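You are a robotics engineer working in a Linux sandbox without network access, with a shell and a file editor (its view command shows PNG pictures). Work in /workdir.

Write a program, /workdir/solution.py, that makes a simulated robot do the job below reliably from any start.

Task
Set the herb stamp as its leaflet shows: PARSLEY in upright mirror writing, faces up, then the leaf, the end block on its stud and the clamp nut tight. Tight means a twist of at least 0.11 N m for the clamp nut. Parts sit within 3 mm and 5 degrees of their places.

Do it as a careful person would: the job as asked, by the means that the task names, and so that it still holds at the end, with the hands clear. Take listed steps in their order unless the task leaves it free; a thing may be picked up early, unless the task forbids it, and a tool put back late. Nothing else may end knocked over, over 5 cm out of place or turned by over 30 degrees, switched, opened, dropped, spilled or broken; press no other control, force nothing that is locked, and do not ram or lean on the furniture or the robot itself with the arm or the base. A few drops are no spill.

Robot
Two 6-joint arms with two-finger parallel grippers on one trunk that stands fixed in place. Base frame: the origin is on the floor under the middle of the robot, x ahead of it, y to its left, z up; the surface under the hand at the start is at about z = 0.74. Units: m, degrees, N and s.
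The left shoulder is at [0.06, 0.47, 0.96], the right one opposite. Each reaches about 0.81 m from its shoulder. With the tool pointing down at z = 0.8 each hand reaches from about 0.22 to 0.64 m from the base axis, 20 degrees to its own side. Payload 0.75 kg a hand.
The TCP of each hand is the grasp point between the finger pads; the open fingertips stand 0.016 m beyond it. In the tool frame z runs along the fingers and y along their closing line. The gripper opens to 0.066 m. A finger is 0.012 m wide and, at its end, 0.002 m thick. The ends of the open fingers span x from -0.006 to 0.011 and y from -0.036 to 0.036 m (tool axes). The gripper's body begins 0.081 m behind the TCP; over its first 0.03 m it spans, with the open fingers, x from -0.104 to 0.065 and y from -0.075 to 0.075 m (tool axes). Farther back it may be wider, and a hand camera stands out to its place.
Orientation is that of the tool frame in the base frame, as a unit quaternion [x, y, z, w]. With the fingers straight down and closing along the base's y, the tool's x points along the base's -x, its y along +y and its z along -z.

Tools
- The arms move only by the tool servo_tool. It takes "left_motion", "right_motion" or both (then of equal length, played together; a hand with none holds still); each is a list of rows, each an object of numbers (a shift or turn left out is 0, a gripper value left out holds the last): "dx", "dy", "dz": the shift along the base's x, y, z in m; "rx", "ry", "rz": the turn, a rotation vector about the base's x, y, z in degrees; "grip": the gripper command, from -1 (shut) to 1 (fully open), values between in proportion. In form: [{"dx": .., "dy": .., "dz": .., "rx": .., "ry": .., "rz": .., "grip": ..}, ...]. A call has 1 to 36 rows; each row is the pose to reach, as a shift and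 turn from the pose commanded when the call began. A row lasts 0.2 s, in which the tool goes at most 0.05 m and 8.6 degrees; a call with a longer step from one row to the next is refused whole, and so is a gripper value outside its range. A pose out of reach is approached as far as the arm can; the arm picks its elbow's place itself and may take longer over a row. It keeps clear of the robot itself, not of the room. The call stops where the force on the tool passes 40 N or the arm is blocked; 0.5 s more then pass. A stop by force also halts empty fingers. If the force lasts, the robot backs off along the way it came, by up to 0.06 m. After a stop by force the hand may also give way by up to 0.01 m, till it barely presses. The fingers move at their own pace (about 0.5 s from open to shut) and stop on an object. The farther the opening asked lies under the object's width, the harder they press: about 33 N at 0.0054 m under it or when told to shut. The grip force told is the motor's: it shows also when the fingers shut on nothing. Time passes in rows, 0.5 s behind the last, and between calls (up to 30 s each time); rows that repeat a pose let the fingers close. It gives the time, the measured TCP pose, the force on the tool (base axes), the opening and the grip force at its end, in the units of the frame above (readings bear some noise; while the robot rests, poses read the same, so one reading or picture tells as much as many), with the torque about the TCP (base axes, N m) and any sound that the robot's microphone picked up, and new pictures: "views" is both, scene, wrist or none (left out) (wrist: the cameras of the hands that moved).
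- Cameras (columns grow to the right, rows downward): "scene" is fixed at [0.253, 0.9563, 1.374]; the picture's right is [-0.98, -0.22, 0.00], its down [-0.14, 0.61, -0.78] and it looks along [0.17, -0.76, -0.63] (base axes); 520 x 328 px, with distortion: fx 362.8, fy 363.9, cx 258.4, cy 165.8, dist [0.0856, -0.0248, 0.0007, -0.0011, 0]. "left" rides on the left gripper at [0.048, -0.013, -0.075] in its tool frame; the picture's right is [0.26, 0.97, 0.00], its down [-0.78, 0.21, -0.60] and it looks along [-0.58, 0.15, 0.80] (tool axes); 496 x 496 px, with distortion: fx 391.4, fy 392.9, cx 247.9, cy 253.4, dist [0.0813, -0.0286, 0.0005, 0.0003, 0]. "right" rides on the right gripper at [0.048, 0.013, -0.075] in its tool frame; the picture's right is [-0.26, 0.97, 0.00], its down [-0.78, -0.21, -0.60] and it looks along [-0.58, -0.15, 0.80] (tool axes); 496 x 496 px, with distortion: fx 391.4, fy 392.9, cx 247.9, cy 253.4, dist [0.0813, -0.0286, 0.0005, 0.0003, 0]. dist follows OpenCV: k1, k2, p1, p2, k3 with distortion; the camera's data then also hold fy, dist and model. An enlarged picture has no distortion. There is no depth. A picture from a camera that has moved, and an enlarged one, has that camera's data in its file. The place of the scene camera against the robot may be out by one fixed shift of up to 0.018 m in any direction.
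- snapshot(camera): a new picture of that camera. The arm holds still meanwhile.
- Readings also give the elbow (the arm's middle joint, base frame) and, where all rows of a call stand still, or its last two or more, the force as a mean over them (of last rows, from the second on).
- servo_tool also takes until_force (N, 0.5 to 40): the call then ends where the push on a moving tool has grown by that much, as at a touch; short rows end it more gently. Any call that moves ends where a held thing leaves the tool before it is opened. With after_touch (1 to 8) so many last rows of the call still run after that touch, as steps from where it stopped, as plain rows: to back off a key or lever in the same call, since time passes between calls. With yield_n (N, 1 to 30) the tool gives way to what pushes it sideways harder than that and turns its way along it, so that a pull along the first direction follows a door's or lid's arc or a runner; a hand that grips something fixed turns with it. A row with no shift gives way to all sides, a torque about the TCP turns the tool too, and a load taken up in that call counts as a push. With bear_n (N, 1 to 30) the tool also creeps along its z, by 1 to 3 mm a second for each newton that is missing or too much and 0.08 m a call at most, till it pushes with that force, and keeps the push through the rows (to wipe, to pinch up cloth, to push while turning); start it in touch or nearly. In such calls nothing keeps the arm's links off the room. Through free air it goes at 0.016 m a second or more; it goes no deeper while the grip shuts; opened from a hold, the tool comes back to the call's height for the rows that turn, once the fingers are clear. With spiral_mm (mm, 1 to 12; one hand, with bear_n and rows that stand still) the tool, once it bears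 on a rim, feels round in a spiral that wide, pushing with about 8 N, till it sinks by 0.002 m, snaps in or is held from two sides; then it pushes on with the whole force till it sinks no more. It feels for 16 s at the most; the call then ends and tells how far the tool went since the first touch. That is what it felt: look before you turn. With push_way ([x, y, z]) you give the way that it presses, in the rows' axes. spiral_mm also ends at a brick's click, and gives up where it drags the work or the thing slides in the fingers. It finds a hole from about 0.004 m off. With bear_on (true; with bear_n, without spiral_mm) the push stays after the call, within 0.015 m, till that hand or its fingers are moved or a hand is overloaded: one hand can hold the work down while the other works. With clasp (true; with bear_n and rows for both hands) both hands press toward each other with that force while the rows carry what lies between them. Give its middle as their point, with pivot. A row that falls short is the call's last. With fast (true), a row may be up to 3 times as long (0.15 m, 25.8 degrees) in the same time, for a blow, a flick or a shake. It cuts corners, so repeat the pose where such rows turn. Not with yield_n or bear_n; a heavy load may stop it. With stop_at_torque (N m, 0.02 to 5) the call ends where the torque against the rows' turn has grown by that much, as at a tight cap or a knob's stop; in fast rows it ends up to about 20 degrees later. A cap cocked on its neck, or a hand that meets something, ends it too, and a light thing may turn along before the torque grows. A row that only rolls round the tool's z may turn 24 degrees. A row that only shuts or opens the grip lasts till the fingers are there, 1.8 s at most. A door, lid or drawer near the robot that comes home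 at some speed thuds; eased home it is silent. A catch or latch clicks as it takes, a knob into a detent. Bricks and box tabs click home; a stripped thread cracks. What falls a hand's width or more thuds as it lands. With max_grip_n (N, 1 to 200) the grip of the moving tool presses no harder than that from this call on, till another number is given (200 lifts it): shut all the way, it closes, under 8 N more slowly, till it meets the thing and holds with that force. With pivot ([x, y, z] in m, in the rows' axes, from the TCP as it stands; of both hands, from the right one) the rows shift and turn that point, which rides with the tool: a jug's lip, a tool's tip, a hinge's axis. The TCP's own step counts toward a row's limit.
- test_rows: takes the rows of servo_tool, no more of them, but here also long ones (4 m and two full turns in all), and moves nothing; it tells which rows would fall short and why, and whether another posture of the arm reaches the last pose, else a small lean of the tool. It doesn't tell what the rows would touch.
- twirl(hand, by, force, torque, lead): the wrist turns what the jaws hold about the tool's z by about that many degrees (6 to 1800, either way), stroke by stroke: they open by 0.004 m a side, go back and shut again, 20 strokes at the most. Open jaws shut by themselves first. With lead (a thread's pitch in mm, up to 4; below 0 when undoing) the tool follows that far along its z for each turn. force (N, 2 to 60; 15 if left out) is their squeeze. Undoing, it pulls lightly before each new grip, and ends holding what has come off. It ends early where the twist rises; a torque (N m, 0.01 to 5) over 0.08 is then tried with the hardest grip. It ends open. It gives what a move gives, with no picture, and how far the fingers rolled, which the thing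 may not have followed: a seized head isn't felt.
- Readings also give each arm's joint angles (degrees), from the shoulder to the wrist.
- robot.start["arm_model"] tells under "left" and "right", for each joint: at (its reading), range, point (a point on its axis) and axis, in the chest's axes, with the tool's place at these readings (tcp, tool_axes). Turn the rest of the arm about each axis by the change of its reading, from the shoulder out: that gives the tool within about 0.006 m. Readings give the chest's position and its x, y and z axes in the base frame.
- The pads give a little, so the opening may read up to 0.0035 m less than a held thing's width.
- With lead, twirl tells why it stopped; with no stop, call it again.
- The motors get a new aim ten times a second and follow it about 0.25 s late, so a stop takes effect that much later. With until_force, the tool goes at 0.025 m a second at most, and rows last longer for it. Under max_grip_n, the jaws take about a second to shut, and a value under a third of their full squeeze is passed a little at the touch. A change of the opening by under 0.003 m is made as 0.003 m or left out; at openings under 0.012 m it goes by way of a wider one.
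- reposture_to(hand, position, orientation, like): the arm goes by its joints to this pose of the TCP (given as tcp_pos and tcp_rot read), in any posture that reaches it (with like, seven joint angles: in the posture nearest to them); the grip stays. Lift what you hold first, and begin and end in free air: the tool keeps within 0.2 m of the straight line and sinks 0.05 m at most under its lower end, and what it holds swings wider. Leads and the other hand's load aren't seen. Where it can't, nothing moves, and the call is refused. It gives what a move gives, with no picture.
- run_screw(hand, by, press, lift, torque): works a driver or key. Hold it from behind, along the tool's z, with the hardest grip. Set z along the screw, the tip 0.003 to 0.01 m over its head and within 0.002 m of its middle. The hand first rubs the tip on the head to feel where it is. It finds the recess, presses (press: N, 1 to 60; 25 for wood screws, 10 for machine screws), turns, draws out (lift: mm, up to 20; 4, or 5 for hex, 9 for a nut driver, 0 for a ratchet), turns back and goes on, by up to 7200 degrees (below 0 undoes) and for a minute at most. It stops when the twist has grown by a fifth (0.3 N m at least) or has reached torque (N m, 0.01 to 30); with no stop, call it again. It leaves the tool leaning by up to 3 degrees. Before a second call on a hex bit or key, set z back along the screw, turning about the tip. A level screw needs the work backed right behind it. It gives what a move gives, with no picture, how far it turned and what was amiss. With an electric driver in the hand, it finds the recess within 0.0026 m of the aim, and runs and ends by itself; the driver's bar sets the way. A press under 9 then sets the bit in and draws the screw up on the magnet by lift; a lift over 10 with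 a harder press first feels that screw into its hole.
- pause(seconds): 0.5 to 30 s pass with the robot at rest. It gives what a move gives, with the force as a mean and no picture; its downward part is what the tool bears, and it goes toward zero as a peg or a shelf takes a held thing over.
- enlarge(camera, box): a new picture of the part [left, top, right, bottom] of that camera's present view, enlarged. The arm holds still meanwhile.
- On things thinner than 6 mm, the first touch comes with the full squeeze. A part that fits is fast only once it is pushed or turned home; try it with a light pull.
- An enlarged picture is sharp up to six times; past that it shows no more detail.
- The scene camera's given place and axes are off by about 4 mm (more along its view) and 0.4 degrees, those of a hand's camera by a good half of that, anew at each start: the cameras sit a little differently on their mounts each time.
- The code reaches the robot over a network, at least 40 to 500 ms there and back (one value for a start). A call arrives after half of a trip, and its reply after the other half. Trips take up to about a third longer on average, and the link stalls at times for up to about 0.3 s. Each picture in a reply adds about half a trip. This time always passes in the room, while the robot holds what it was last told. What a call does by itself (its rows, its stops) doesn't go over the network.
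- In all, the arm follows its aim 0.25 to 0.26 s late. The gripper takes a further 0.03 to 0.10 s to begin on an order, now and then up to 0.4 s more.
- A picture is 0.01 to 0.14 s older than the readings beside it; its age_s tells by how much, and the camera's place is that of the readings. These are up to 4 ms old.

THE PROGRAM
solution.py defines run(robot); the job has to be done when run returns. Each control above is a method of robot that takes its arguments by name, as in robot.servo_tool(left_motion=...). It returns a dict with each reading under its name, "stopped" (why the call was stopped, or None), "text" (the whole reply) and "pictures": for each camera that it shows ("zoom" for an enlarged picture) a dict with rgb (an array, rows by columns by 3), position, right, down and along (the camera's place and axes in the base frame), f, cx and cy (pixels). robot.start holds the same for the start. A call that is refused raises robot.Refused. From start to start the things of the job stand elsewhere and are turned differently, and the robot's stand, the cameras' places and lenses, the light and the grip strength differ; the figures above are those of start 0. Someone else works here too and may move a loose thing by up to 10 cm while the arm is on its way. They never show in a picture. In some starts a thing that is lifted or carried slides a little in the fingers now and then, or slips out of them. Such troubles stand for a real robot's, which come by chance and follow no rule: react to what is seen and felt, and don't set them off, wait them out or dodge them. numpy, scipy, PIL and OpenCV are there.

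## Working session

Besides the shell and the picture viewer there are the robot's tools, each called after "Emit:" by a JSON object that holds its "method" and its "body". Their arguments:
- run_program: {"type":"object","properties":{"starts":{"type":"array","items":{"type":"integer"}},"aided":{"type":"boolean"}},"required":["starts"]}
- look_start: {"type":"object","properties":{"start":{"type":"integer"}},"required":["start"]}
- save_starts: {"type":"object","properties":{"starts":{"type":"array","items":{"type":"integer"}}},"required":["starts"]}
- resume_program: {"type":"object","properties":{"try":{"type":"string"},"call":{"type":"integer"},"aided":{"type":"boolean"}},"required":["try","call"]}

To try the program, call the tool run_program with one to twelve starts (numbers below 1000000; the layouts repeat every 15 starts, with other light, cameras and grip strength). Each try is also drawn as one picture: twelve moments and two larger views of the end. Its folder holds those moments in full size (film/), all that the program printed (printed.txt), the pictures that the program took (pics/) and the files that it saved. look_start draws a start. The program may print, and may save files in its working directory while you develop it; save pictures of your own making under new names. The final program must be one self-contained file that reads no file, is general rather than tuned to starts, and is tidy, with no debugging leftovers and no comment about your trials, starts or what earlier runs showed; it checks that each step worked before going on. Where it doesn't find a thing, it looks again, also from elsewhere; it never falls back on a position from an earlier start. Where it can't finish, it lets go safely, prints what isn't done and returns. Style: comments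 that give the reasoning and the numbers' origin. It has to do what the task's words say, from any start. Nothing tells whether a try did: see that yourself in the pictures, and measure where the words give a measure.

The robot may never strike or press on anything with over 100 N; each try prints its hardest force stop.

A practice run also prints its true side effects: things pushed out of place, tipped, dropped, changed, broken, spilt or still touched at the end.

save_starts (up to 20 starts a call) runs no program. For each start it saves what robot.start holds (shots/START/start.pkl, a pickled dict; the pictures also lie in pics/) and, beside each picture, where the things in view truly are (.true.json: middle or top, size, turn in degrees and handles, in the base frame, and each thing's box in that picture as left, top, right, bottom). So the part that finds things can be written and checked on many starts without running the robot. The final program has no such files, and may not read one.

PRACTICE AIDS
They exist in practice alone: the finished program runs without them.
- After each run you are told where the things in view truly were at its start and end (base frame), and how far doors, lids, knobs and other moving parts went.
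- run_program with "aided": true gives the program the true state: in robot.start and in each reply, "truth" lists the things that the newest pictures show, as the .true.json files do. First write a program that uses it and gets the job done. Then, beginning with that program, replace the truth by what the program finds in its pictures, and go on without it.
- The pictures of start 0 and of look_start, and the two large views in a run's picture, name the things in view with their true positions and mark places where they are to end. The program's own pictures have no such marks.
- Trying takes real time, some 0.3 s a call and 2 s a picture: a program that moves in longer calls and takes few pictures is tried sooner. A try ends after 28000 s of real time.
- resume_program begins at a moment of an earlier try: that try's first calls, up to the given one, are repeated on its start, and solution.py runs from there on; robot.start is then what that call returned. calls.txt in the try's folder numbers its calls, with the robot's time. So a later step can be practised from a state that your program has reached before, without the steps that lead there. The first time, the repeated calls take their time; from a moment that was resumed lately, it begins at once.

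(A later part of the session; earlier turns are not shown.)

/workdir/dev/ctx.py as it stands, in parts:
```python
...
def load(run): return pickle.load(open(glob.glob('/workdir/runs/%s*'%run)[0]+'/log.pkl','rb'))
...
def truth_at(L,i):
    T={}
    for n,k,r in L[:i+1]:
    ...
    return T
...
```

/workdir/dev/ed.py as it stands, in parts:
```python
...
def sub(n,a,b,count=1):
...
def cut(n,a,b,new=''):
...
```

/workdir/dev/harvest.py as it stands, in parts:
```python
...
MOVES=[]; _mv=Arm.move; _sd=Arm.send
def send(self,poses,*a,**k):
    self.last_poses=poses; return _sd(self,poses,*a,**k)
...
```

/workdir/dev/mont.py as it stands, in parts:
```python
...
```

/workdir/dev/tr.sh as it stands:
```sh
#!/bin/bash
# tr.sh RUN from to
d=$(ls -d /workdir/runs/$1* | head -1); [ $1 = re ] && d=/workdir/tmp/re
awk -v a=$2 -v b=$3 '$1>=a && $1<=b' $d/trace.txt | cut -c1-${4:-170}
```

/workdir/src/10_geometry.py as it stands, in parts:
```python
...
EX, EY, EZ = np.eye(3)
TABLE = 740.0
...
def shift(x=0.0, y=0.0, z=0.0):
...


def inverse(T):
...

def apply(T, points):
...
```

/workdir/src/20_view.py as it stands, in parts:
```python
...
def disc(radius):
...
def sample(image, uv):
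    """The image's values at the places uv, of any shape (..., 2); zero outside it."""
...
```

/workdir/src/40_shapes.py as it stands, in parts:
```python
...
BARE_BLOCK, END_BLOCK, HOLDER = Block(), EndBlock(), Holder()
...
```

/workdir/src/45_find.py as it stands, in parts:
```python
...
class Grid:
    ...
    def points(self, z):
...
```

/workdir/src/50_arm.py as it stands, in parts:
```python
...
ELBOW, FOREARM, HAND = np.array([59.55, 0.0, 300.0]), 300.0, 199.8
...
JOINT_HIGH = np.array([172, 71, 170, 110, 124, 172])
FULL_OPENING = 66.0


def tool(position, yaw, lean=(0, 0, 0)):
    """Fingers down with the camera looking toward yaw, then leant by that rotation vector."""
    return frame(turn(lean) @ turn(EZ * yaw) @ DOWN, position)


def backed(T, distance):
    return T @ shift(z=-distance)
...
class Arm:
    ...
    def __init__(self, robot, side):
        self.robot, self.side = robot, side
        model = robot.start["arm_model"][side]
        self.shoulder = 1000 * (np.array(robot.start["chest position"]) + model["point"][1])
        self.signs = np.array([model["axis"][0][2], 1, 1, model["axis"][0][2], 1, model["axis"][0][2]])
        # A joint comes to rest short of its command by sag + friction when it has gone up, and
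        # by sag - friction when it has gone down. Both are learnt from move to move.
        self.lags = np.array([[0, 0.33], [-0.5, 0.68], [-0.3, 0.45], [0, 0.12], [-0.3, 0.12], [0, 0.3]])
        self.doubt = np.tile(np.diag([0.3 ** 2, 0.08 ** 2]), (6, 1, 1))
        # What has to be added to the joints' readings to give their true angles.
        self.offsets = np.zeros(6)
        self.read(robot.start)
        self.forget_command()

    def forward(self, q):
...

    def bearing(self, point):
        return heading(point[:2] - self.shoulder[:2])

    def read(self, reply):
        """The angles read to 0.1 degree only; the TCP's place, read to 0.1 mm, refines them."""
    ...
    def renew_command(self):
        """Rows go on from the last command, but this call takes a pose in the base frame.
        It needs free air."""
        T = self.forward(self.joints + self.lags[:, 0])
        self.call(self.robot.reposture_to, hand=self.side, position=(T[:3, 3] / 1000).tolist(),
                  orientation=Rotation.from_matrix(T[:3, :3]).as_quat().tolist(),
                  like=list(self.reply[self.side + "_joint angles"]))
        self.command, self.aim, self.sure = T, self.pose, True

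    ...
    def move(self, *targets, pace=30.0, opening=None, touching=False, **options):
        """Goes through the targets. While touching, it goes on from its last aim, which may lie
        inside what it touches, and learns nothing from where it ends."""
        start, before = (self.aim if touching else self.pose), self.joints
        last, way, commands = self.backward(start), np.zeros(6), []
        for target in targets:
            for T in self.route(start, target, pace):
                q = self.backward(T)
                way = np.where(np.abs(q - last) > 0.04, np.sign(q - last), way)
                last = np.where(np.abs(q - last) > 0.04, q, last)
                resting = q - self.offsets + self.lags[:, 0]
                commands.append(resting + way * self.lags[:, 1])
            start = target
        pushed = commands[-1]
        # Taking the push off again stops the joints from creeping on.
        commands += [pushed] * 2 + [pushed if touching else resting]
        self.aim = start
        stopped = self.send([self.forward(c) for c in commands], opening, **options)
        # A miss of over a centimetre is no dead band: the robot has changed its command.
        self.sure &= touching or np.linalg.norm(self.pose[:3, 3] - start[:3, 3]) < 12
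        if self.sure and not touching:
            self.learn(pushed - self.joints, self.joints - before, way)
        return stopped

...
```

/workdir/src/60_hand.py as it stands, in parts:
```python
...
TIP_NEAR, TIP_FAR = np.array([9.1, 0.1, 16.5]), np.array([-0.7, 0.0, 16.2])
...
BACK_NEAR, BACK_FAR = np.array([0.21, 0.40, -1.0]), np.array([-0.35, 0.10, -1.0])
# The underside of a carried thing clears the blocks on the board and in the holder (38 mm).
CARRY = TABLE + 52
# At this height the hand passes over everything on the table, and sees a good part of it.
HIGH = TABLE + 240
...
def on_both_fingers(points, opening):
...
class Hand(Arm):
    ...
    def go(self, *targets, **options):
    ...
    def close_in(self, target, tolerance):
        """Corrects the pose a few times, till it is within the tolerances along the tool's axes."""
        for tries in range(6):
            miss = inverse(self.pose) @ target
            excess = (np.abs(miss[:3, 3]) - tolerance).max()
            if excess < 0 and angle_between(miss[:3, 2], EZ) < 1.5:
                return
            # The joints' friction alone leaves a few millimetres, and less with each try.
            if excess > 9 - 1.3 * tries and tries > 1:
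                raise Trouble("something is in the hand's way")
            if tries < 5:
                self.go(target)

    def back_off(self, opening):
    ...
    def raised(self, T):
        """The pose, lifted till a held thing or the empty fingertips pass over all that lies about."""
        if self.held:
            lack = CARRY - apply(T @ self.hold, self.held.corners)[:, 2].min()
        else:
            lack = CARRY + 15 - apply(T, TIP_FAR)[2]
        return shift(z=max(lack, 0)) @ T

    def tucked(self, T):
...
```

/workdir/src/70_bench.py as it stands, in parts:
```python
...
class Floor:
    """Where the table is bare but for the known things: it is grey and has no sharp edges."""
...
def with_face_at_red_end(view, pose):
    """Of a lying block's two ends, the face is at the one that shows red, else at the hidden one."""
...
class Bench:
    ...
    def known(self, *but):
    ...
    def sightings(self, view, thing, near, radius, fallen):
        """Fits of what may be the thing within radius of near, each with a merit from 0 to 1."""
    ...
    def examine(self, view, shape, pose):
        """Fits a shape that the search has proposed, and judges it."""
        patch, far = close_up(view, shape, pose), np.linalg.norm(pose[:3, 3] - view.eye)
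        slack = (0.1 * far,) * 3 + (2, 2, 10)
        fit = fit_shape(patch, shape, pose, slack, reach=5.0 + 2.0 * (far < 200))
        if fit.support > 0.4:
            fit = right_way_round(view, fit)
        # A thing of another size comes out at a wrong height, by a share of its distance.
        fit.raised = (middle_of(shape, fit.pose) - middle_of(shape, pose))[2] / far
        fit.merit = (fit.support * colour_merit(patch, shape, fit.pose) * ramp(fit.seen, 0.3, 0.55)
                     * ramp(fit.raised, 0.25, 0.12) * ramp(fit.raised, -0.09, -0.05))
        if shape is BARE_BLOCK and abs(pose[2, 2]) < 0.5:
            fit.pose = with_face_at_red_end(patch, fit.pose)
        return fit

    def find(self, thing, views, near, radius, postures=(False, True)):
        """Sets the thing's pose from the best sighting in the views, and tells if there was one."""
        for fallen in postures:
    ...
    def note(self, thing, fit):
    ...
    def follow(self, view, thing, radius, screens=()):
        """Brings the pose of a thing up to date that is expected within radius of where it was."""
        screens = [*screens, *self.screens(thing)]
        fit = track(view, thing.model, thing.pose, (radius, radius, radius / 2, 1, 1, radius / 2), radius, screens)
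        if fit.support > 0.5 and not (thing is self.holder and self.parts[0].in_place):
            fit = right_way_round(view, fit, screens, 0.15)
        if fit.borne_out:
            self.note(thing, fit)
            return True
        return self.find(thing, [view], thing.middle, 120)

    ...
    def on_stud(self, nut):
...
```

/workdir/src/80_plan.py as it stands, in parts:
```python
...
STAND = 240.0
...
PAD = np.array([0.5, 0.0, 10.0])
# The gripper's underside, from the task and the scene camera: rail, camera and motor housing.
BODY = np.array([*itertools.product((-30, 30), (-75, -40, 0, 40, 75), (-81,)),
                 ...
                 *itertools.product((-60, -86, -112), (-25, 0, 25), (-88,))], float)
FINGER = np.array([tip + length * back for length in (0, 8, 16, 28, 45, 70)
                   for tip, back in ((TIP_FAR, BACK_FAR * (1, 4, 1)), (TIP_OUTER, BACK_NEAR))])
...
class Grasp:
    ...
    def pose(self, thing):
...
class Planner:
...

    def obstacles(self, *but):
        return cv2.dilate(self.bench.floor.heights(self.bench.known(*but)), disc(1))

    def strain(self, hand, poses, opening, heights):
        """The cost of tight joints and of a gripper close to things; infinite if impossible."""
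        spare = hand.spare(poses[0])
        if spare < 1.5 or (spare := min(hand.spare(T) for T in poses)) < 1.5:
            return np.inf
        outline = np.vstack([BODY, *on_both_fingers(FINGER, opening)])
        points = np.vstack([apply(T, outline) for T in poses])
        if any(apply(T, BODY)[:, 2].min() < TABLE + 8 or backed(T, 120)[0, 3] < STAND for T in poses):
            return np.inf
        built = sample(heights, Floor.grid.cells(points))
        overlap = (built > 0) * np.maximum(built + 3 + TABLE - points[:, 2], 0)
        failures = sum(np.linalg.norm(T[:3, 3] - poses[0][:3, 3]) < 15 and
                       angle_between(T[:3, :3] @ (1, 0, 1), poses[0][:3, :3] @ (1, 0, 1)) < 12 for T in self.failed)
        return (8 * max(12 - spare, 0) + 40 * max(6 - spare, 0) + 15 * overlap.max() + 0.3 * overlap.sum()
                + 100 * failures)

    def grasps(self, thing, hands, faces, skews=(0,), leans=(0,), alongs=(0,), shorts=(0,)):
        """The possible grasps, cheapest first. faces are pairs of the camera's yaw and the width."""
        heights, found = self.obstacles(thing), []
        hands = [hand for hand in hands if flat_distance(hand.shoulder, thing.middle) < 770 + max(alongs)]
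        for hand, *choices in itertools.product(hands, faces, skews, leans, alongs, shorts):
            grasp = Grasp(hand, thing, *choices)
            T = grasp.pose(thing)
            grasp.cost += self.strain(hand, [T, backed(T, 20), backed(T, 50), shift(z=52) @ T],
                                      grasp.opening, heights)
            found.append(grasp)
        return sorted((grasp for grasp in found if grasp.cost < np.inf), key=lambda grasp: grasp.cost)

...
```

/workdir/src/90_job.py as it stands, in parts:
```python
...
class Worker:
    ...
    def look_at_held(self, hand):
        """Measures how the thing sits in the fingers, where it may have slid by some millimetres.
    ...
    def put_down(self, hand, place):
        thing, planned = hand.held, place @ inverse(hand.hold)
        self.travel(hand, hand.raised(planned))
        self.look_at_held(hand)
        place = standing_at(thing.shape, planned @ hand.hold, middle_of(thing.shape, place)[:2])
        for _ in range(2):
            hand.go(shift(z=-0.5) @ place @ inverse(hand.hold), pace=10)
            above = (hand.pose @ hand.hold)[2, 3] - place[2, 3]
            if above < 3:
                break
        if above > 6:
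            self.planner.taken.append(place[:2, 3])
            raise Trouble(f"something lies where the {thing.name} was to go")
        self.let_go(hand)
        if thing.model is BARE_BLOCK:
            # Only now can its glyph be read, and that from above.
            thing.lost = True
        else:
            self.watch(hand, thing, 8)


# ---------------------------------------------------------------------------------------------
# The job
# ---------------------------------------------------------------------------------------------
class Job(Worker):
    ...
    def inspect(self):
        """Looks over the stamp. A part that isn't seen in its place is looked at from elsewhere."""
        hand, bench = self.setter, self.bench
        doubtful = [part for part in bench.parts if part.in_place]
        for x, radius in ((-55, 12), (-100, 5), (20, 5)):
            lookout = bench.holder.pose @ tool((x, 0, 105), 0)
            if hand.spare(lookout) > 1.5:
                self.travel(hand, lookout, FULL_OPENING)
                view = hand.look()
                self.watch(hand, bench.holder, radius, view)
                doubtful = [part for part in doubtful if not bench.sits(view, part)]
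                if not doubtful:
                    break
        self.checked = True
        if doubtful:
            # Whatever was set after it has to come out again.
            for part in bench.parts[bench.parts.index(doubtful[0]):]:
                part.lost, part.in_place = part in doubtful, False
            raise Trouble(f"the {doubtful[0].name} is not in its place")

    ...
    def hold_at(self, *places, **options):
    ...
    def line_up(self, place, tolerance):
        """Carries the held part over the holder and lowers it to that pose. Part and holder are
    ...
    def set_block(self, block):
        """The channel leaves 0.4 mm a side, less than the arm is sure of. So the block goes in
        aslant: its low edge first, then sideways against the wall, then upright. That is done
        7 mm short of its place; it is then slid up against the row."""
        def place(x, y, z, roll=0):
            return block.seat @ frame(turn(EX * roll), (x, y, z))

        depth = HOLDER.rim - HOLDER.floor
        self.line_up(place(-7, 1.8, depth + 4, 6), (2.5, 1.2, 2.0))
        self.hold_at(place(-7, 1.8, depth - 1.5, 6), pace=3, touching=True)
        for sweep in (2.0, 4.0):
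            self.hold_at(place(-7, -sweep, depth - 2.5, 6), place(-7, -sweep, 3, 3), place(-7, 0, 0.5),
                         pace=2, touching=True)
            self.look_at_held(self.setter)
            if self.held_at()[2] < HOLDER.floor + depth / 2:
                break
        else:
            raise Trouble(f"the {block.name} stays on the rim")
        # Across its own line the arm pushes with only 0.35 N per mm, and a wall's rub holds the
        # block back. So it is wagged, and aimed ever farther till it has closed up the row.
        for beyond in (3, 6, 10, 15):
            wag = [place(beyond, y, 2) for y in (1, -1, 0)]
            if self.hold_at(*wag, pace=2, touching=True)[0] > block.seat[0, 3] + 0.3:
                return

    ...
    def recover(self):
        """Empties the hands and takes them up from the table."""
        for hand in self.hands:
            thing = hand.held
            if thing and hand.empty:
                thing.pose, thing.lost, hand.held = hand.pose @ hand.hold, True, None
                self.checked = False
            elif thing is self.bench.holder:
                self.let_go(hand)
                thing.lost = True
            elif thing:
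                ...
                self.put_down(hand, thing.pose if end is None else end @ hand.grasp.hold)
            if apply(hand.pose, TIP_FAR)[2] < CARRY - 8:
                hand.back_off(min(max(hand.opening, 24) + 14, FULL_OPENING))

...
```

```bash
cd /workdir; for r in 135 136 139 141 142 144 145 137; do f=$(ls -d runs/030_start$r*)/trace.txt; echo == $r; grep -n "grip 0" $f | tail -3 | cut -c1-90 | tr '\n' '|'; echo; awk '/ tighten/{p=1} p' $f | grep -E "STOP|PRINT The|twist_home" | cut -c1-150 | head -6;  awk '/twist_home/{p=1} p' $f | grep " roll " | awk '{printf "%s/%s/%s ", $3,$5,$7}' | cut -c1-600; echo; done
```

```text
== 135
635: 334     grip 0 w24.6 f33 [277.6 246.4 788.3|y114.5 l0.1]|642: 343     grip 0 w24.7 f33 [276.3 246.2 788.3|y114.6 l0.3]|649: 352     grip 0 w25.0 f33 [276.8 246.9 788.1|y114.6 l0.1]|
 353    STOP stopped in row 11 (left hand): the torque grew by the amount asked; the commanded pose is now the measured one
 354   twist_home 0.05
 369    PRINT The clamp nut took a twist of 0.23 N m
 374 PRINT The stamp is set and the clamp nut is tight.
-79.00/-80.8/0.18 -77.50/-79.6/0.27 -76.00/-78.1/0.23 -74.50/-76.5/0.23 -73.00/-75.0/0.20 -71.50/-73.4/0.22 -70.00/-71.9/0.18 -68.50/-70.2/0.18 -67.00/-67.8/0.09 -65.50/-66.6/0.10 -64.00/-64.5/0.09 -62.50/-64.2/0.13 -61.00/-61.7/0.17 -59.50/-60.7/0.25 -58.00/-59.2/0.30 

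== 136
739: 414     grip 0 w24.4 f32 [290.7 117.3 790.0|y105.2 l0.3]|746: 423     grip 0 w24.8 f34 [290.6 118.5 789.8|y105.2 l0.0]|753: 432     grip 0 w24.8 f33 [290.7 117.7 789.5|y105.2 l0.2]|
 433    STOP stopped in row 3 (left hand): the torque grew by the amount asked; the commanded pose is now the measured one
 434   twist_home 0.06
 449    PRINT The clamp nut took a twist of 0.23 N m
 454 PRINT The stamp is set and the clamp nut is tight.
-142.60/-144.0/0.27 -141.10/-142.2/0.16 -139.60/-140.6/0.18 -138.10/-139.3/0.21 -136.60/-137.5/0.19 -135.10/-136.2/0.15 -133.60/-134.3/0.12 -132.10/-132.3/-0.08 -130.60/-131.7/0.15 -129.10/-129.9/0.21 -127.60/-128.8/0.23 -126.10/-126.6/0.26 -124.60/-125.7/0.28 -123.10/-124.3/0.27 -121.60/-122.6/0.30 

== 139
784: 442     grip 0 w24.8 f21 [339.4 -222.3 785.7|y-155.4 l0.1]|792: 452     grip 0 w24.6 f21 [338.9 -222.3 786.0|y-155.4 l0.2]|799: 461     grip 0 w25.0 f21 [338.1 -221.9 786.0|y-155.1 l0.2]|
 462    STOP stopped in row 10 (right hand): the torque grew by the amount asked; the commanded pose is now the measured on
 463   twist_home 0.07
 487    PRINT The clamp nut took a twist of 0.21 N m
 492 PRINT The stamp is set and the clamp nut is tight.
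-93.60/-95.1/0.16 -92.10/-92.7/0.13 -90.60/-91.6/0.22 -89.10/-89.9/0.18 -87.60/-88.7/0.21 -86.10/-87.0/0.18 -84.60/-85.3/0.17 -83.10/-84.1/0.18 -81.60/-82.4/0.18 -80.10/-81.1/0.15 -78.60/-79.5/0.13 -77.10/-77.3/-0.03 -75.60/-76.1/0.14 -74.10/-74.1/0.10 -72.60/-73.1/0.15 -71.10/-71.9/0.22 -69.60/-70.1/0.22 -68.10/-68.8/0.27 -66.60/-67.1/0.27 -65.10/-65.8/0.29 -63.60/-64.1/0.27 -62.10/-62.6/0.23 -60.60/-61.1/0.28 -59.10/-59.0/0.20 

== 141
697: 392     grip 0 w24.4 f33 [437.3 75.9 785.2|y114.5 l0.0]|705: 402     grip 0 w24.8 f33 [435.7 78.4 786.5|y114.6 l0.1]|713: 412     grip 0 w24.9 f33 [435.0 79.6 787.2|y114.6 l0.0]|
 414    STOP stopped in row 5 (left hand): the torque grew by the amount asked; the commanded pose is now the measured one
 415   twist_home 0.05
 418    PRINT The clamp nut took a twist of 0.29 N m
 423 PRINT The stamp is set and the clamp nut is tight.
25.10/23.5/0.26 26.60/24.8/0.27 28.10/26.4/0.41 

== 142
735: 416     grip 0 w24.7 f32 [578.7 -372.0 785.0|y174.0 l0.2]|742: 425     grip 0 w25.0 f33 [578.0 -372.0 784.6|y174.1 l0.0]|749: 434     grip 0 w24.7 f33 [577.8 -371.6 785.4|y174.2 l0.2]|
 436    STOP stopped in row 20 (right hand): the torque grew by the amount asked; the commanded pose is now the measured on
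 437   twist_home 0.07
 440    PRINT The clamp nut took a twist of 0.23 N m
 447 PRINT The stamp is set and the clamp nut is tight.
152.90/151.6/0.20 154.40/152.8/0.25 155.90/154.3/0.35 

== 144
1172: 696     grip 0 w24.7 f33 [450.2 -89.2 787.3|y-155.7 l0.2]|1179: 705     grip 0 w24.8 f34 [450.2 -89.3 786.7|y-155.6 l0.1]|1188: 716     grip 0 w24.8 f33 [449.6 -89.8 786.0|y-156.0 l0.1]|
 718    STOP stopped in row 17 (right hand): the torque grew by the amount asked; the commanded pose is now the measured on
 719   twist_home 0.05
 732    PRINT The clamp nut took a twist of 0.23 N m
 741 PRINT The stamp is set and the clamp nut is tight.
123.50/122.1/0.12 125.00/123.5/0.16 126.50/125.6/0.11 128.00/127.2/0.10 129.50/128.6/0.15 131.00/130.4/0.12 132.50/131.5/0.20 134.00/132.7/0.19 135.50/134.9/0.14 137.00/136.1/0.19 138.50/137.6/0.26 140.00/139.0/0.26 141.50/140.6/0.30 

== 145
826: 483     grip 0 w24.4 f33 [442.9 78.2 785.8|y117.5 l0.2]|833: 492     grip 0 w24.4 f33 [442.9 78.4 786.0|y117.9 l0.1]|840: 501     grip 0 w24.9 f33 [442.7 78.5 786.1|y117.6 l0.1]|
 503    STOP stopped in row 4 (left hand): the torque grew by the amount asked; the commanded pose is now the measured one
 504   twist_home 0.06
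 506    PRINT The clamp nut took a twist of 0.24 N m
 511 PRINT The stamp is set and the clamp nut is tight.
15.80/14.2/0.29 17.30/15.5/0.32 

== 137
805: 469     grip 0 w25.2 f20 [464.7 -105.6 785.5|y-158.6 l0.0]|812: 478     grip 0 w24.9 f20 [464.0 -106.4 786.0|y-158.3 l0.3]|819: 487     grip 0 w24.6 f20 [464.6 -106.4 785.9|y-158.3 l0.1]|
 490    STOP stopped in row 3 (right hand): the held thing left the tool; the commanded pose is now the measured one
```

```bash
cd /workdir; ls runs/030_start137*; cd dev; cat > n1.py <<'E'
from ctx import *
L=load('030_start137'); T=truth_at(L,510); say(T['clamp nut']); say(L[490][2]['text'][:1500])
for run,a,b in(('030_start136',432,452),('030_start139',461,490)):
    L=load(run); s='left' if '136' in run else 'right'
    for i in range(a,b):
        n,k,r=L[i]; say(i,r[s+'_joint angles'],r[s+'_torque'],r[s+'_wrist_force'],np.round(1000*np.array(r[s+'_tcp_pos']),1),r[s+'_gripper_width'],[ (t['name'][:6],t.get('turn_deg',t.get('yaw_deg',t.get('turn')))) for t in r.get('truth') or [] if t['name'] in('clamp nut','holder','stamp holder')])
E
python n1.py
```

```text
calls.txt
film
film.png
fits
log.pkl
pics
printed.txt
solution.py
trace.txt
{'name': 'clamp nut', 'centre': [0.461, -0.124, 0.77], 'size': [0.026, 0.026, 0.012], 'yaw': 35.0, 'tilt': 0, 'foot_top_z': [0.764, 0.777]}
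time_s: 1303.5
left_tcp_pos: [0.2646, 0.598, 0.9847]
left_tcp_rot: [-0.014, 1.0, -0.002, 0.019]
left_wrist_force: [0.2, -0.1, 0.5]
left_mean force: [-0.19, -0.34, 0.24]
left_torque: [-0.02, 0.01, 0.0]
left_gripper_width: 0.04
left_grasp_force: 0.0
left_joint angles: [-33.1, -21.6, 0.0, 126.3, 1.4, 73.5, -32.0]
left_elbow: [0.0139, 0.44, 1.2611]
right_tcp_pos: [0.4673, -0.1037, 0.785]
right_tcp_rot: [0.853, 0.521, 0.013, 0.027]
right_wrist_force: [0.5, 0.8, 0.6]
right_mean force: [0.95, 0.51, -0.28]
right_torque: [0.0, -0.01, 0.02]
right_gripper_width: 0.0
right_grasp_force: 14.3
right_joint angles: [43.2, 50.6, 0.0, 62.9, -3.6, 65.7, 161.7]
right_elbow: [0.2571, -0.285, 1.1042]
right joints allow a turn about the tool's z of: [10.0, -330.0]
chest position: [0.0001, 0.0, 0.9601]
chest axes: [[1.0, 0.0, 0.0], [0.0, 1.0, 0.0], [0.0, 0.0, 1.0]]
stopped in row 3 (right hand): the held thing left the tool; the commanded pose is now the measured one
432 [57.0, 30.0, 0.0, 102.5, 0.7, 48.3, 161.8] [0.06, -0.27, 0.03] [0.8, 0.1, 0.0] [286.9 117.  787.4] 0.0248 [('stamp ', None), ('clamp ', None)]
433 [57.0, 30.0, 0.0, 102.5, 0.7, 48.2, 144.1] [-0.12, 0.15, -0.18] [0.1, 0.2, -0.2] [286.9 116.6 787.4] 0.0248 [('stamp ', None), ('clamp ', None)]
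434 [57.0, 30.0, 0.0, 102.5, 0.7, 48.2, 144.3] [-0.06, 0.13, -0.05] [0.9, 0.6, 0.1] [286.9 116.6 787.4] 0.0248 [('stamp ', None), ('clamp ', None)]
435 [57.0, 30.0, 0.0, 102.5, 0.7, 48.3, 144.0] [-0.06, -0.03, 0.27] [-0.4, 0.3, -0.4] [286.9 116.7 787.4] 0.0248 [('stamp ', None), ('clamp ', None)]
436 [57.0, 30.0, 0.0, 102.5, 0.9, 48.3, 142.2] [-0.07, -0.11, 0.16] [-0.9, -0.1, 1.3] [286.9 116.7 787.3] 0.0248 [('stamp ', None), ('clamp ', None)]
437 [57.0, 30.0, 0.0, 102.5, 0.8, 48.3, 140.6] [-0.05, -0.17, 0.18] [1.2, -0.4, 0.4] [286.9 116.8 787.4] 0.0248 [('stamp ', None), ('clamp ', None)]
438 [57.0, 30.0, 0.0, 102.5, 0.8, 48.4, 139.3] [-0.06, 0.01, 0.21] [0.2, -0.2, 0.3] [286.9 117.  787.4] 0.0248 [('stamp ', None), ('clamp ', None)]
439 [56.9, 30.0, 0.0, 102.5, 1.0, 48.3, 137.5] [-0.04, 0.0, 0.19] [-0.4, 0.2, 0.6] [286.9 116.8 787.3] 0.0248 [('stamp ', None), ('clamp ', None)]
440 [56.9, 30.0, 0.0, 102.5, 1.0, 48.4, 136.2] [-0.02, 0.06, 0.15] [0.6, -0.5, 1.1] [286.9 116.9 787.3] 0.0244 [('stamp ', None), ('clamp ', None)]
441 [56.9, 30.0, 0.0, 102.5, 0.9, 48.5, 134.3] [-0.05, 0.05, 0.12] [-0.1, -0.4, 0.0] [287.  117.3 787.4] 0.0244 [('stamp ', None), ('clamp ', None)]
442 [56.8, 30.0, 0.0, 102.5, 1.1, 48.4, 132.3] [0.06, -0.08, -0.08] [0.2, -0.2, -0.1] [287.  117.2 787.3] 0.0244 [('stamp ', None), ('clamp ', None)]
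443 [56.9, 30.0, 0.0, 102.5, 1.1, 48.4, 131.7] [-0.04, 0.05, 0.15] [-0.6, 0.5, 0.2] [286.9 117.1 787.3] 0.0244 [('stamp ', None), ('clamp ', None)]
444 [56.9, 30.0, 0.0, 102.5, 1.1, 48.4, 129.9] [-0.08, 0.08, 0.21] [-0.2, -0.6, 0.3] [286.9 117.1 787.3] 0.0241 [('stamp ', None), ('clamp ', None)]
445 [56.9, 30.0, 0.0, 102.5, 1.1, 48.5, 128.8] [-0.01, -0.06, 0.23] [0.3, 0.4, 1.0] [287.  117.1 787.3] 0.0241 [('stamp ', None), ('clamp ', None)]
446 [56.7, 30.0, 0.0, 102.5, 1.4, 48.4, 126.6] [0.03, -0.09, 0.26] [-0.1, -0.3, -0.9] [287.  117.1 787.3] 0.0241 [('stamp ', None), ('clamp ', None)]
447 [56.7, 30.0, 0.0, 102.4, 1.4, 48.5, 125.7] [-0.13, -0.13, 0.28] [-0.2, 0.1, -0.5] [287.  117.2 787.3] 0.0241 [('stamp ', None), ('clamp ', None)]
448 [56.7, 30.1, 0.0, 102.4, 1.3, 48.6, 124.3] [-0.14, -0.18, 0.27] [0.3, 2.0, -0.6] [287.1 117.4 787.4] 0.0241 [('stamp ', None), ('clamp ', None)]
449 [56.7, 30.1, 0.0, 102.4, 1.2, 48.8, 122.6] [0.17, 0.08, 0.3] [-0.1, 2.4, 3.8] [287.4 118.6 787.4] 0.0241 [('stamp ', None), ('clamp ', None)]
450 [56.7, 30.1, 0.0, 102.4, 1.3, 48.3, 121.9] [0.0, 0.03, 0.07] [0.6, -0.7, -0.1] [288.4 117.1 787.4] 0.0381 [('stamp ', None), ('clamp ', None)]
451 [56.4, 22.9, 0.0, 99.7, 1.9, 56.8, 121.8] [-0.07, 0.0, -0.01] [0.2, -0.4, -0.3] [291.3 111.6 852. ] 0.0381 [('stamp ', None), ('clamp ', None)]
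461 [42.5, 23.9, 0.0, 114.9, -2.2, 42.5, -162.1] [-0.2, 0.05, -0.01] [-0.5, 1.1, 1.2] [ 335.8 -224.8  784.7] 0.025 [('stamp ', None), ('clamp ', None)]
462 [42.6, 23.9, 0.0, 115.0, -2.7, 42.4, -95.1] [-0.03, 0.01, -0.15] [1.1, 0.0, 0.6] [ 335.8 -224.8  784.7] 0.025 [('stamp ', None), ('clamp ', None)]
463 [42.6, 23.9, 0.0, 115.0, -2.7, 42.4, -95.2] [-0.05, 0.08, -0.03] [1.2, 0.0, 0.4] [ 335.8 -224.9  784.7] 0.025 [('stamp ', None), ('clamp ', None)]
464 [42.6, 23.9, 0.0, 115.0, -2.7, 42.4, -95.1] [-0.05, -0.01, 0.16] [1.0, 0.0, 0.0] [ 335.8 -224.9  784.7] 0.025 [('stamp ', None), ('clamp ', None)]
465 [42.7, 23.9, 0.0, 115.0, -3.1, 42.4, -92.7] [-0.1, 0.13, 0.13] [0.3, 0.2, 3.3] [ 336.1 -225.   784.7] 0.025 [('stamp ', None), ('clamp ', None)]
466 [42.7, 23.9, 0.0, 115.0, -3.1, 42.4, -91.6] [0.06, -0.05, 0.22] [-1.3, -0.5, -0.3] [ 336.1 -225.   784.7] 0.025 [('stamp ', None), ('clamp ', None)]
467 [42.7, 23.9, 0.0, 115.0, -3.1, 42.4, -89.9] [0.0, -0.01, 0.18] [0.0, -0.3, 1.4] [ 336.1 -225.   784.7] 0.0251 [('stamp ', None), ('clamp ', None)]
468 [42.7, 23.9, 0.0, 115.0, -3.1, 42.4, -88.7] [0.02, -0.07, 0.21] [-0.3, 0.3, -0.2] [ 336.1 -225.   784.7] 0.0251 [('stamp ', None), ('clamp ', None)]
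469 [42.7, 23.9, 0.0, 115.0, -3.1, 42.4, -87.0] [0.06, -0.06, 0.18] [0.5, 0.5, 0.2] [ 336.1 -225.   784.7] 0.0251 [('stamp ', None), ('clamp ', None)]
470 [42.7, 23.9, 0.0, 115.0, -3.1, 42.4, -85.3] [-0.06, 0.02, 0.17] [0.4, 0.1, -0.6] [ 336.1 -225.   784.7] 0.0251 [('stamp ', None), ('clamp ', None)]
471 [42.7, 23.9, 0.0, 115.0, -3.1, 42.4, -84.1] [-0.05, -0.02, 0.18] [0.4, -0.1, 0.0] [ 336.  -225.   784.7] 0.025 [('stamp ', None), ('clamp ', None)]
472 [42.7, 23.9, 0.0, 115.0, -3.0, 42.4, -82.4] [0.06, -0.06, 0.18] [0.1, 0.2, -0.1] [ 336.1 -225.   784.7] 0.025 [('stamp ', None), ('clamp ', None)]
473 [42.7, 23.9, 0.0, 115.0, -3.0, 42.4, -81.1] [-0.01, 0.02, 0.15] [0.1, 0.3, 0.2] [ 336.  -225.   784.7] 0.025 [('stamp ', None), ('clamp ', None)]
474 [42.7, 23.9, 0.0, 115.0, -3.0, 42.4, -79.5] [-0.01, 0.03, 0.13] [0.3, 0.9, -0.5] [ 336.  -225.   784.7] 0.0248 [('stamp ', None), ('clamp ', None)]
475 [42.7, 23.9, 0.0, 115.0, -3.2, 42.5, -77.3] [-0.05, -0.09, -0.03] [-1.1, -1.5, 0.9] [ 336.2 -225.3  784.7] 0.0244 [('stamp ', None), ('clamp ', None)]
476 [42.7, 23.9, 0.0, 115.0, -3.2, 42.5, -76.1] [0.01, -0.06, 0.14] [-0.1, -0.4, 0.1] [ 336.2 -225.3  784.7] 0.0244 [('stamp ', None), ('clamp ', None)]
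477 [42.8, 23.9, 0.0, 115.0, -3.5, 42.5, -74.1] [-0.04, -0.03, 0.1] [-0.4, -0.5, 1.7] [ 336.3 -225.4  784.6] 0.0244 [('stamp ', None), ('clamp ', None)]
478 [42.8, 23.9, 0.0, 114.9, -3.4, 42.5, -73.1] [-0.05, 0.03, 0.15] [0.6, -0.1, 0.4] [ 336.2 -225.2  784.6] 0.0244 [('stamp ', None), ('clamp ', None)]
479 [42.8, 23.9, 0.0, 114.9, -3.4, 42.5, -71.9] [0.03, -0.05, 0.22] [0.4, 0.2, -1.0] [ 336.2 -225.2  784.6] 0.0244 [('stamp ', None), ('clamp ', None)]
480 [42.8, 23.9, 0.0, 114.9, -3.4, 42.5, -70.1] [0.05, -0.1, 0.22] [0.0, 0.0, 0.0] [ 336.2 -225.2  784.6] 0.0244 [('stamp ', None), ('clamp ', None)]
481 [42.8, 23.9, 0.0, 114.9, -3.4, 42.5, -68.8] [0.03, -0.09, 0.27] [0.5, -0.4, -0.5] [ 336.2 -225.2  784.6] 0.0244 [('stamp ', None), ('clamp ', None)]
482 [42.8, 23.9, 0.0, 114.9, -3.4, 42.5, -67.1] [0.02, 0.05, 0.27] [0.1, -0.1, 0.4] [ 336.3 -225.3  784.6] 0.0244 [('stamp ', None), ('clamp ', None)]
483 [42.8, 23.9, 0.0, 114.9, -3.5, 42.5, -65.8] [-0.03, 0.05, 0.29] [0.3, 0.6, 0.3] [ 336.3 -225.5  784.6] 0.0244 [('stamp ', None), ('clamp ', None)]
484 [42.8, 23.9, 0.0, 114.9, -3.5, 42.6, -64.1] [0.04, 0.02, 0.27] [0.3, -1.5, 0.3] [ 336.4 -225.7  784.6] 0.0246 [('stamp ', None), ('clamp ', None)]
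485 [42.7, 23.9, 0.0, 114.9, -3.6, 42.6, -62.6] [0.04, -0.06, 0.23] [-1.2, -0.8, 0.1] [ 336.4 -225.9  784.7] 0.0247 [('stamp ', None), ('clamp ', None)]
486 [42.7, 23.9, 0.0, 114.9, -3.6, 42.7, -61.1] [0.03, -0.1, 0.28] [0.3, -1.5, 0.5] [ 336.3 -226.2  784.7] 0.0247 [('stamp ', None), ('clamp ', None)]
487 [42.8, 23.9, 0.0, 114.9, -4.0, 42.7, -59.0] [0.01, -0.18, 0.2] [-0.4, -0.8, 0.9] [ 336.4 -226.5  784.7] 0.0248 [('stamp ', None), ('clamp ', None)]
488 [42.8, 23.9, 0.0, 114.9, -3.8, 42.7, -58.7] [-0.02, 0.0, 0.07] [-0.8, -0.3, 1.1] [ 336.1 -226.2  784.7] 0.0378 [('stamp ', None), ('clamp ', None)]
489 [43.2, 16.4, 0.0, 112.1, -4.3, 51.9, -58.5] [0.0, 0.06, 0.02] [1.6, 2.1, -0.6] [ 341.8 -221.7  844.5] 0.0378 [('stamp ', None), ('clamp ', None)]
```

```bash
cd /workdir; bash dev/tr.sh 030_start137 263 274 150 | grep -v "seen\|track"; bash dev/tr.sh 030_start144 100 110 150 | grep -v "seen\|track"; grep -h "grip 0 " runs/0{27,28,30}*/trace.txt | grep -o " f[0-9]*" | sort | uniq -c | tr '\n' ' '; for d in runs/0{23,24,25,26,27,28,30}*; do echo -n "$(basename $d | cut -c5-12):$(grep -h 'grip 0 ' $d/trace.txt 2>/dev/null| grep -o ' f[0-9]*' | tr -d ' f' | sort -n | awk '{a[NR]=$1} END{print a[int((NR+1)/2)]}') "; done
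```

```text
 264     move r [373.4 -91.8 819.8|y172.8 l6.0] off [-0.1 -1.4  0.7] F [-0.1 -0.8 -0.8] w21.2
 265     hold [-0.9 0.2 -25.3|0.7 0.0 0.6] w21.2 at [373.9 -96.2 795.5|6.8 0.2 173.3] true [374 -96 811] y173 t6
 266     move r [373.4 -91.9 785.6|y172.3 l5.3] off [ 1.8  0.9 -0.3] F [ 1.7  1.5 -1. ] w21.2
 266     rel [7.8 0.4 19.7|5.5 0.1 -0.1]
 267     hold [-0.7 0.2 -25.8|1.2 0.4 1.0] w21.2 at [375.7 -93.4 759.7|6.0 0.5 173.2] true [376 -94 775] y172 t5
 268     move r [373.7 -92.2 786.1|y171.9 l4.8] off [-1.   1.  -0.7] F [ 0.9  2.3 -0.3] w21.2
 269    move r [373.7 -92.2 780.6|y171.9 l4.8] off [-1.4  0.8  0. ] F [-1.3 -0.3  1.2] w21.2
 269    rel [11.0 1.2 14.5|6.0 -0.1 0.1]
 270    move r [373.6 -93.0 774.7|y171.9 l1.3] off [0.9 3.7 6. ] F [0.9 3.2 1.8] w21.2
 270    rel [9.0 -4.0 14.5|-0.6 0.2 0.2]
 271    hold [-0.8 0.2 -25.7|1.2 0.5 1.0] w21.2 at [375.1 -89.0 754.9|-0.5 0.3 173.0] true [375 -91 771] y172 t1
 271    rel [9.1 -3.8 14.5|-0.5 0.3 0.2]
 272    move r [373.6 -93.1 774.7|y171.9 l1.3] off [0.6 3.9 5.9] F [2.2 3.4 2.4] w21.2
 272    rel [9.2 -4.2 14.4|-0.7 0.6 0.1]
 273    hold [-0.7 0.2 -26.0|1.2 0.8 1.0] w21.2 at [375.0 -88.7 754.7|-0.7 0.9 172.9] true [375 -91 771] y172 t2
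 273    rel [9.2 -4.2 14.2|-0.7 0.9 0.1]
 273 PRINT Trouble: the L stays on the rim
 273 recover
 273  put_down right [376.0 -28.0 740.0|0.0 0.0 60.0]
 100     hold [-0.0 0.2 -25.9|0.3 0.5 0.8] w20.9 at [317.4 -2.8 759.0|6.1 0.1 149.1] true [314   1 774] y150 t6
 101     move r [317.6 -1.9 786.2|y147.9 l5.7] off [-0.2 -0.6 -6.2] F [ 2.4  4.1 -0.8] w20.9
 102     move r [317.6 -1.9 786.2|y147.9 l5.7] off [-0.8 -1.6 -3.6] F [ 0.4  1.4 -1.2] w20.9
 103     move r [317.6 -1.9 786.2|y147.9 l5.7] off [-0.1 -1.1 -2.2] F [-0.1 -0.3 -1. ] w20.9
 104     move r [317.6 -1.9 786.2|y147.9 l5.7] off [-0.1 -0.8  0.9] F [-2.2 -3.3  0.8] w20.9
 105    move r [317.6 -1.9 780.7|y147.9 l5.7] off [ 0.4 -0.4  1.6] F [-0.3 -1.3  0.4] w20.9
 105    rel [76.9 2.0 16.1|6.1 0.1 -0.1]
 106    move r [317.2 -2.7 774.9|y147.9 l0.5] off [2.2 2.7 6.3] F [2.2 3.5 1.3] w20.9
 106    rel [77.0 -3.8 14.8|-0.9 0.1 -0.1]
 107    hold [0.0 0.1 -26.0|0.0 0.6 0.9] w20.9 at [319.3 0.4 755.3|-1.1 0.2 148.8] true [315   3 771] y149 t1
 107    rel [77.1 -3.9 14.8|-1.1 0.2 0.0]
 108    move r [317.2 -2.8 775.0|y147.9 l0.6] off [0.5 0.7 5.5] F [1.1 2.1 2.2] w20.9
 108    rel [77.4 -1.0 14.0|-0.2 0.2 0.3]
 109    hold [0.0 0.1 -26.0|0.0 0.6 0.8] w20.9 at [317.4 -2.0 754.4|-0.2 0.2 149.0] true [313   1 770] y150 t0
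 109    rel [77.4 -0.8 13.9|-0.2 0.2 0.2]
 109 PRINT Trouble: the P stays on the rim
 109 recover
 109  put_down right [360.0 -188.0 740.0|0.0 0.0 160.0]
 110    move r [360.3 -188.0 818.0|y159.2 l0.6] off [2.8 1.1 2.3] F [2.  1.3 0. ] w20.9
     27  f20      25  f21      19  f32     234  f33      20  f34 start0:33 start7:29 start8: start0: start121:22 start122:25 start123:33 start124:28 start125:33 start126:33 start127:33 start129:27 start123:33 start125:33 start123:33 start125:33 start135:33 start136:33 start137:20 start139:21 start141:33 start142:33 start144:33 start145:33 
```

```bash
cd /workdir/dev; cat ed.py; cat pl1.py | head -40; cat > _e.py <<'E'
from ed import *
# --- arm: fixed load model
sub('50','''FULL_OPENING = 66.0
''','''FULL_OPENING = 66.0
# A joint comes to rest short of its command by sag + friction when it has gone up, and by
# sag - friction when it has gone down. As measured in free moves of both arms, in degrees:
# the sag for each metre of lever that the hand's weight has about the joint, the friction
# without load, and what a metre of lever adds to it.
SAG = np.array([0.0, -2.5, -1.8, -5.8, -2.4, 0.0])
FRICTION = np.array([0.27, -0.11, 0.38, 0.08, 0.09, 0.26])
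LOADED_FRICTION = np.array([0.0, 1.72, 0.0, 0.0, 0.0, 0.0])
''')
cut('50','        # A joint comes to rest short of its command by sag + friction when it has gone up, and\n        # by sag - friction when it has gone down. Both','        # What has to be added','')
sub('50','''    def bearing(self, point):''','''    def lags(self, q):
        """Each joint's sag and friction in that posture."""
        drops = [backed(self.forward(q + step), HAND / 2)[2, 3] for step in (0, *0.01 * np.eye(6))]
        lever = (drops[0] - drops[1:]) / np.radians(0.01) / 1000
        return SAG * lever, FRICTION + LOADED_FRICTION * np.abs(lever)

    def bearing(self, point):''')
sub('50','self.joints + self.lags[:, 0]','self.joints + self.lags(self.joints)[0]')
sub('50','''        inside what it touches, and learns nothing from where it ends."""
        start, before = (self.aim if touching else self.pose), self.joints
''','''        inside what it touches."""
        start = self.aim if touching else self.pose
''')
sub('50','''                resting = q - self.offsets + self.lags[:, 0]
                commands.append(resting + way * self.lags[:, 1])
''','''                sag, friction = self.lags(q - self.offsets)
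                resting = q - self.offsets + sag
                commands.append(resting + way * friction)
''')
cut('50','        # A miss of over a centimetre','    def send(','''        # A miss of over a centimetre is no dead band: the robot may have changed its command.
        self.sure &= touching or np.linalg.norm(self.pose[:3, 3] - start[:3, 3]) < 10
        return stopped

''')
# --- hand
sub('60','''# The underside of a carried thing clears the blocks on the board and in the holder (38 mm).
CARRY = TABLE + 52
''','''# The underside of a carried thing clears the blocks on the board and in the holder (38 mm), even
# if it has slid by 5 mm and the outstretched arm is 8 mm lower than it is reckoned to be.
LIFT = 60.0
CARRY = TABLE + LIFT
''')
sub('60','''        for tries in range(6):
            miss = inverse''','''        nudge = np.zeros(3)
        for tries in range(6):
            miss = inverse''')
sub('60','''                self.go(target)
''','''                self.go(shift(*nudge) @ target)
                nudge = np.clip(nudge + 0.5 * (target - self.pose)[:3, 3], -1.5, 1.5)
''')
sub('60','''        if self.held:
            lack = CARRY - apply(T @ self.hold, self.held.corners)[:, 2].min()
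        else:
            lack = CARRY + 15 - apply(T, TIP_FAR)[2]
        return shift(z=max(lack, 0)) @ T
''','''        outline = apply(self.hold, self.held.corners) if self.held else [TIP_NEAR, TIP_FAR]
        return shift(z=max(CARRY - apply(T, outline)[:, 2].min(), 0)) @ T
''')
# --- bench
sub('70','''        if shape is BARE_BLOCK and abs(pose[2, 2]) < 0.5:
            fit.pose = with_face_at_red_end(patch, fit.pose)
''','''        if shape is BARE_BLOCK and abs(pose[2, 2]) < 0.5:
            fit.pose = with_face_at_red_end(patch, fit.pose)
        elif shape is BARE_BLOCK:
            # A block seldom comes to stand on its glyph, and a lying one looks much like that.
            fit.merit *= 0.88
''')
sub('70','''        if fit.borne_out:
            self.note(thing, fit)
            return True
''','''        if thing.model is BARE_BLOCK:
            # From close by, it may turn out to rest on another side than it seemed to.
            others = self.sightings(view, thing, thing.middle, radius + 8, True)
            fit = max([other for other in others if other.merit > fit.support + 0.1],
                      key=lambda other: other.merit, default=fit)
        if fit.borne_out:
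            self.note(thing, fit)
            return True
''')
# --- planner
cut('80',"# The gripper's underside",'FINGER =','''# The gripper's underside, from the task and the scene camera: its rail and its motor housing,
# and the camera, whose middle is 13 mm to one side.
BODY = np.array([*itertools.product((-30, 30), range(-75, 76, 15), (-81,)),
                 *itertools.product(range(-112, -59, 13), (-25, -12, 0, 12, 25), (-88,))], float)
CAMERA = np.array([*itertools.product((32, 48, 65), (-13, 0, 13), (-76, -90))], float)
''')
cut('80','    def obstacles(','        failures = sum','''    def obstacles(self, *but):
        """How high the table is built over: with a margin of 2 mm, and with one of 12 mm."""
        heights = self.bench.floor.heights(self.bench.known(*but))
        return [cv2.dilate((heights > 0) * (TABLE + heights + above), disc(cells))
                for cells, above in ((1, 3), (6, 9))]

    def strain(self, hand, poses, opening, heights):
        """The cost of tight joints and of a gripper close to things; infinite if impossible."""
        spare = hand.spare(poses[0])
        if spare < 1.5 or (spare := min(hand.spare(T) for T in poses)) < 1.5:
            return np.inf
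        body, fingers = (np.vstack([apply(T, part) for T in poses]) for part in (
            np.vstack([BODY, CAMERA + hand.mount[1, 3] * EY]), np.vstack(on_both_fingers(FINGER, opening))))
        if body[:, 2].min() < TABLE + 8 or min(backed(T, 120)[0, 3] for T in poses) < STAND:
            return np.inf
        # The camera guides the fingers, but the body goes blind, so it needs the wider margin.
        grazed, hit, near = (np.maximum(sample(built, Floor.grid.cells(points)) - points[:, 2], 0) for points, built in
                             ((fingers, heights[0]), (body, heights[0]), (body, heights[1])))
''')
sub('80','''        return (8 * max(12 - spare, 0) + 40 * max(6 - spare, 0) + 15 * overlap.max() + 0.3 * overlap.sum()
                + 100 * failures)''','''        return (8 * max(12 - spare, 0) + 40 * max(6 - spare, 0) + 15 * grazed.max() + 0.3 * grazed.sum()
                + 100 * hit.max() + 15 * near.max() + 100 * failures)''')
import re
f='/workdir/src/80_plan.py'; s=open(f).read(); s=s.replace('shift(z=52)','shift(z=LIFT)'); open(f,'w').write(s)
# --- job
cut('90','        for _ in range(2):\n            hand.go(shift(z=-0.5)','            self.planner.taken','''        # The arm's height is known to within 8 mm. The lowest thing that can be in the way is 12 mm high.
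        hand.go(shift(z=-3) @ place @ inverse(hand.hold), pace=10)
        if (hand.pose @ hand.hold)[2, 3] - place[2, 3] > 10:
''')
sub('90','''        doubtful = [part for part in bench.parts if part.in_place]
''','''        # The nut on its stud hides the end block, and keeps it where it was seen before.
        doubtful = [part for part in bench.parts if part.in_place
                    and not (part is bench.end_block and bench.on_stud(bench.nut))]
''')
cut('90','        self.line_up(place(-7, 1.8, depth + 4, 6)','            self.look_at_held(self.setter)','''        self.line_up(place(-7, 1.8, depth + 4, 9), (2.5, 1.2, 2.0))
        for sweep in (2.0, 4.0):
            self.hold_at(place(-7, 1.8, depth + 2, 9), place(-7, 1.8, depth - 1.8, 9), pace=3, touching=True)
            self.hold_at(place(-7, -sweep, depth - 2.5, 9), place(-7, -sweep, 3, 4), place(-7, 0, 0.5),
                         pace=2, touching=True)
''')
sub('90','apply(hand.pose, TIP_FAR)[2] < CARRY - 8','apply(hand.pose, TIP_FAR)[2] < CARRY - 15')
E
python _e.py; cd ..; git status 2>/dev/null | head -2; grep -n "lags\|learn" dev/trailer.py
```

```text
import os; os.chdir('/workdir')
import glob
def P(n): return glob.glob('/workdir/src/%s*.py'%n)[0]
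def sub(n,a,b,count=1):
    s=open(P(n)).read(); assert a in s,(n,a); open(P(n),'w').write(s.replace(a,b,count))
def cut(n,a,b,new=''):
    s=open(P(n)).read(); i=s.index(a); j=s.index(b,i+1) if b else len(s); open(P(n),'w').write(s[:i]+new+s[j:])
from sv5 import *
import json
def truth_bench(k):
    """bench from the truth of layout k"""
    T={}
    for f in glob.glob(f'/workdir/shots/{k}/pics/*.true.json')+glob.glob(f'/workdir/shots/{k}/*.true.json'):
        j=json.load(open(f)); 
        for t in (j if isinstance(j,list) else j.get('things',j.get('truth'))): T[t['name']]=t
    B=Bench(); F=Floor.__new__(Floor); F.bare=np.ones(F.grid.xy.shape[:2],np.uint8); B.floor=F; all_={t.name:t for t in [*B.blocks.values(),B.holder,B.end_block,B.nut]}
    for name,t in T.items():
        s=shape_of(name); c=np.array(t['centre'])*1000
        if s is not None and s.name in all_:
            th=all_[s.name]; th.pose=true_pose(t); th.lost=False
            if t['tilt']>45: th.pose=frame(turn(EZ*t['yaw']),(c[0],c[1],0))@resting(s,EX if c[2]<750 else EY)
        else:
            h=np.array(t['size'])*500+5; m=np.zeros(F.bare.shape,np.float32); paint(m,F.grid.cells(corners(-h,h)@turn(EZ*t['yaw']).T+c),1); F.bare[m>0]=0
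    return B
def picture(B,extra=()):
    G=Floor.grid; im=np.dstack([np.clip(255-B.floor.heights(B.known())*5,0,255).astype(np.uint8)]*3).copy()
    for y in(470,-470): cv2.circle(im,tuple(G.cells((60,y)).astype(int).tolist()),int(FAR*G.scale),(255,200,0),1)
    for a,b,c in extra: cv2.line(im,tuple(G.cells(a).astype(int).tolist()),tuple(G.cells(b).astype(int).tolist()),c,2)
    return np.rot90(im)[:,::-1][:,40:600].copy()
if __name__=='__main__':
  ims=[]; start=pickle.load(open('/workdir/shots/0/start.pkl','rb')); H=[Hand(Fake(start),s) for s in('left','right')]
  for k in map(int,sys.argv[1:]):
    B=truth_bench(k); P=Planner(B,H); t0=time.time(); o=[]; ex=[]
    for h in H:
        aw=awkwardness(h,B.holder.pose[:2,3],heading(B.holder.pose[:3,0])); r=P.dragging(h) if aw>0 else (0,None,None,[])
        n=sum(beyond_reach(h,p.middle[:2])>25 for p in B.parts if p.pose is not None); o.append((0.4*r[0]+100*n,h,r,n))
    _,h,r,n=min(o,key=lambda x:x[0]); txt='%d %s costs %s ferries %d'%(k,h.side,[round(x[0]) if x[0]<1e9 else None for x in o],n)
    if r[1] is not None:
        txt+=' drag by %s lean %d along %d way %s awk %.0f'%(r[1].hand.side,r[1].lean,r[1].along,[p.name for p in r[3]],awkwardness(h,r[2][-1][:2,3],heading(r[2][-1][:3,0])))
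        ex+=[(apply(p,(-103,0,0)),apply(p,(103,0,0)),(0,0,255) if i==3 else (150,150,255)) for i,p in enumerate(r[2][3::3])]
    txt+=' t %.0f'%(time.time()-t0); t0=time.time(); old=B.holder.pose
    if r[1] is not None: B.holder.pose=r[2][-1]
    for p in B.parts:
        if p.pose is None: txt+=' (%s?)'%p.name; continue
        g=P.setting_grasp(p,h)
        if g is None or g.cost>150:
            g,T=P.ferrying(p,h); c=g.cost if g else 0
```

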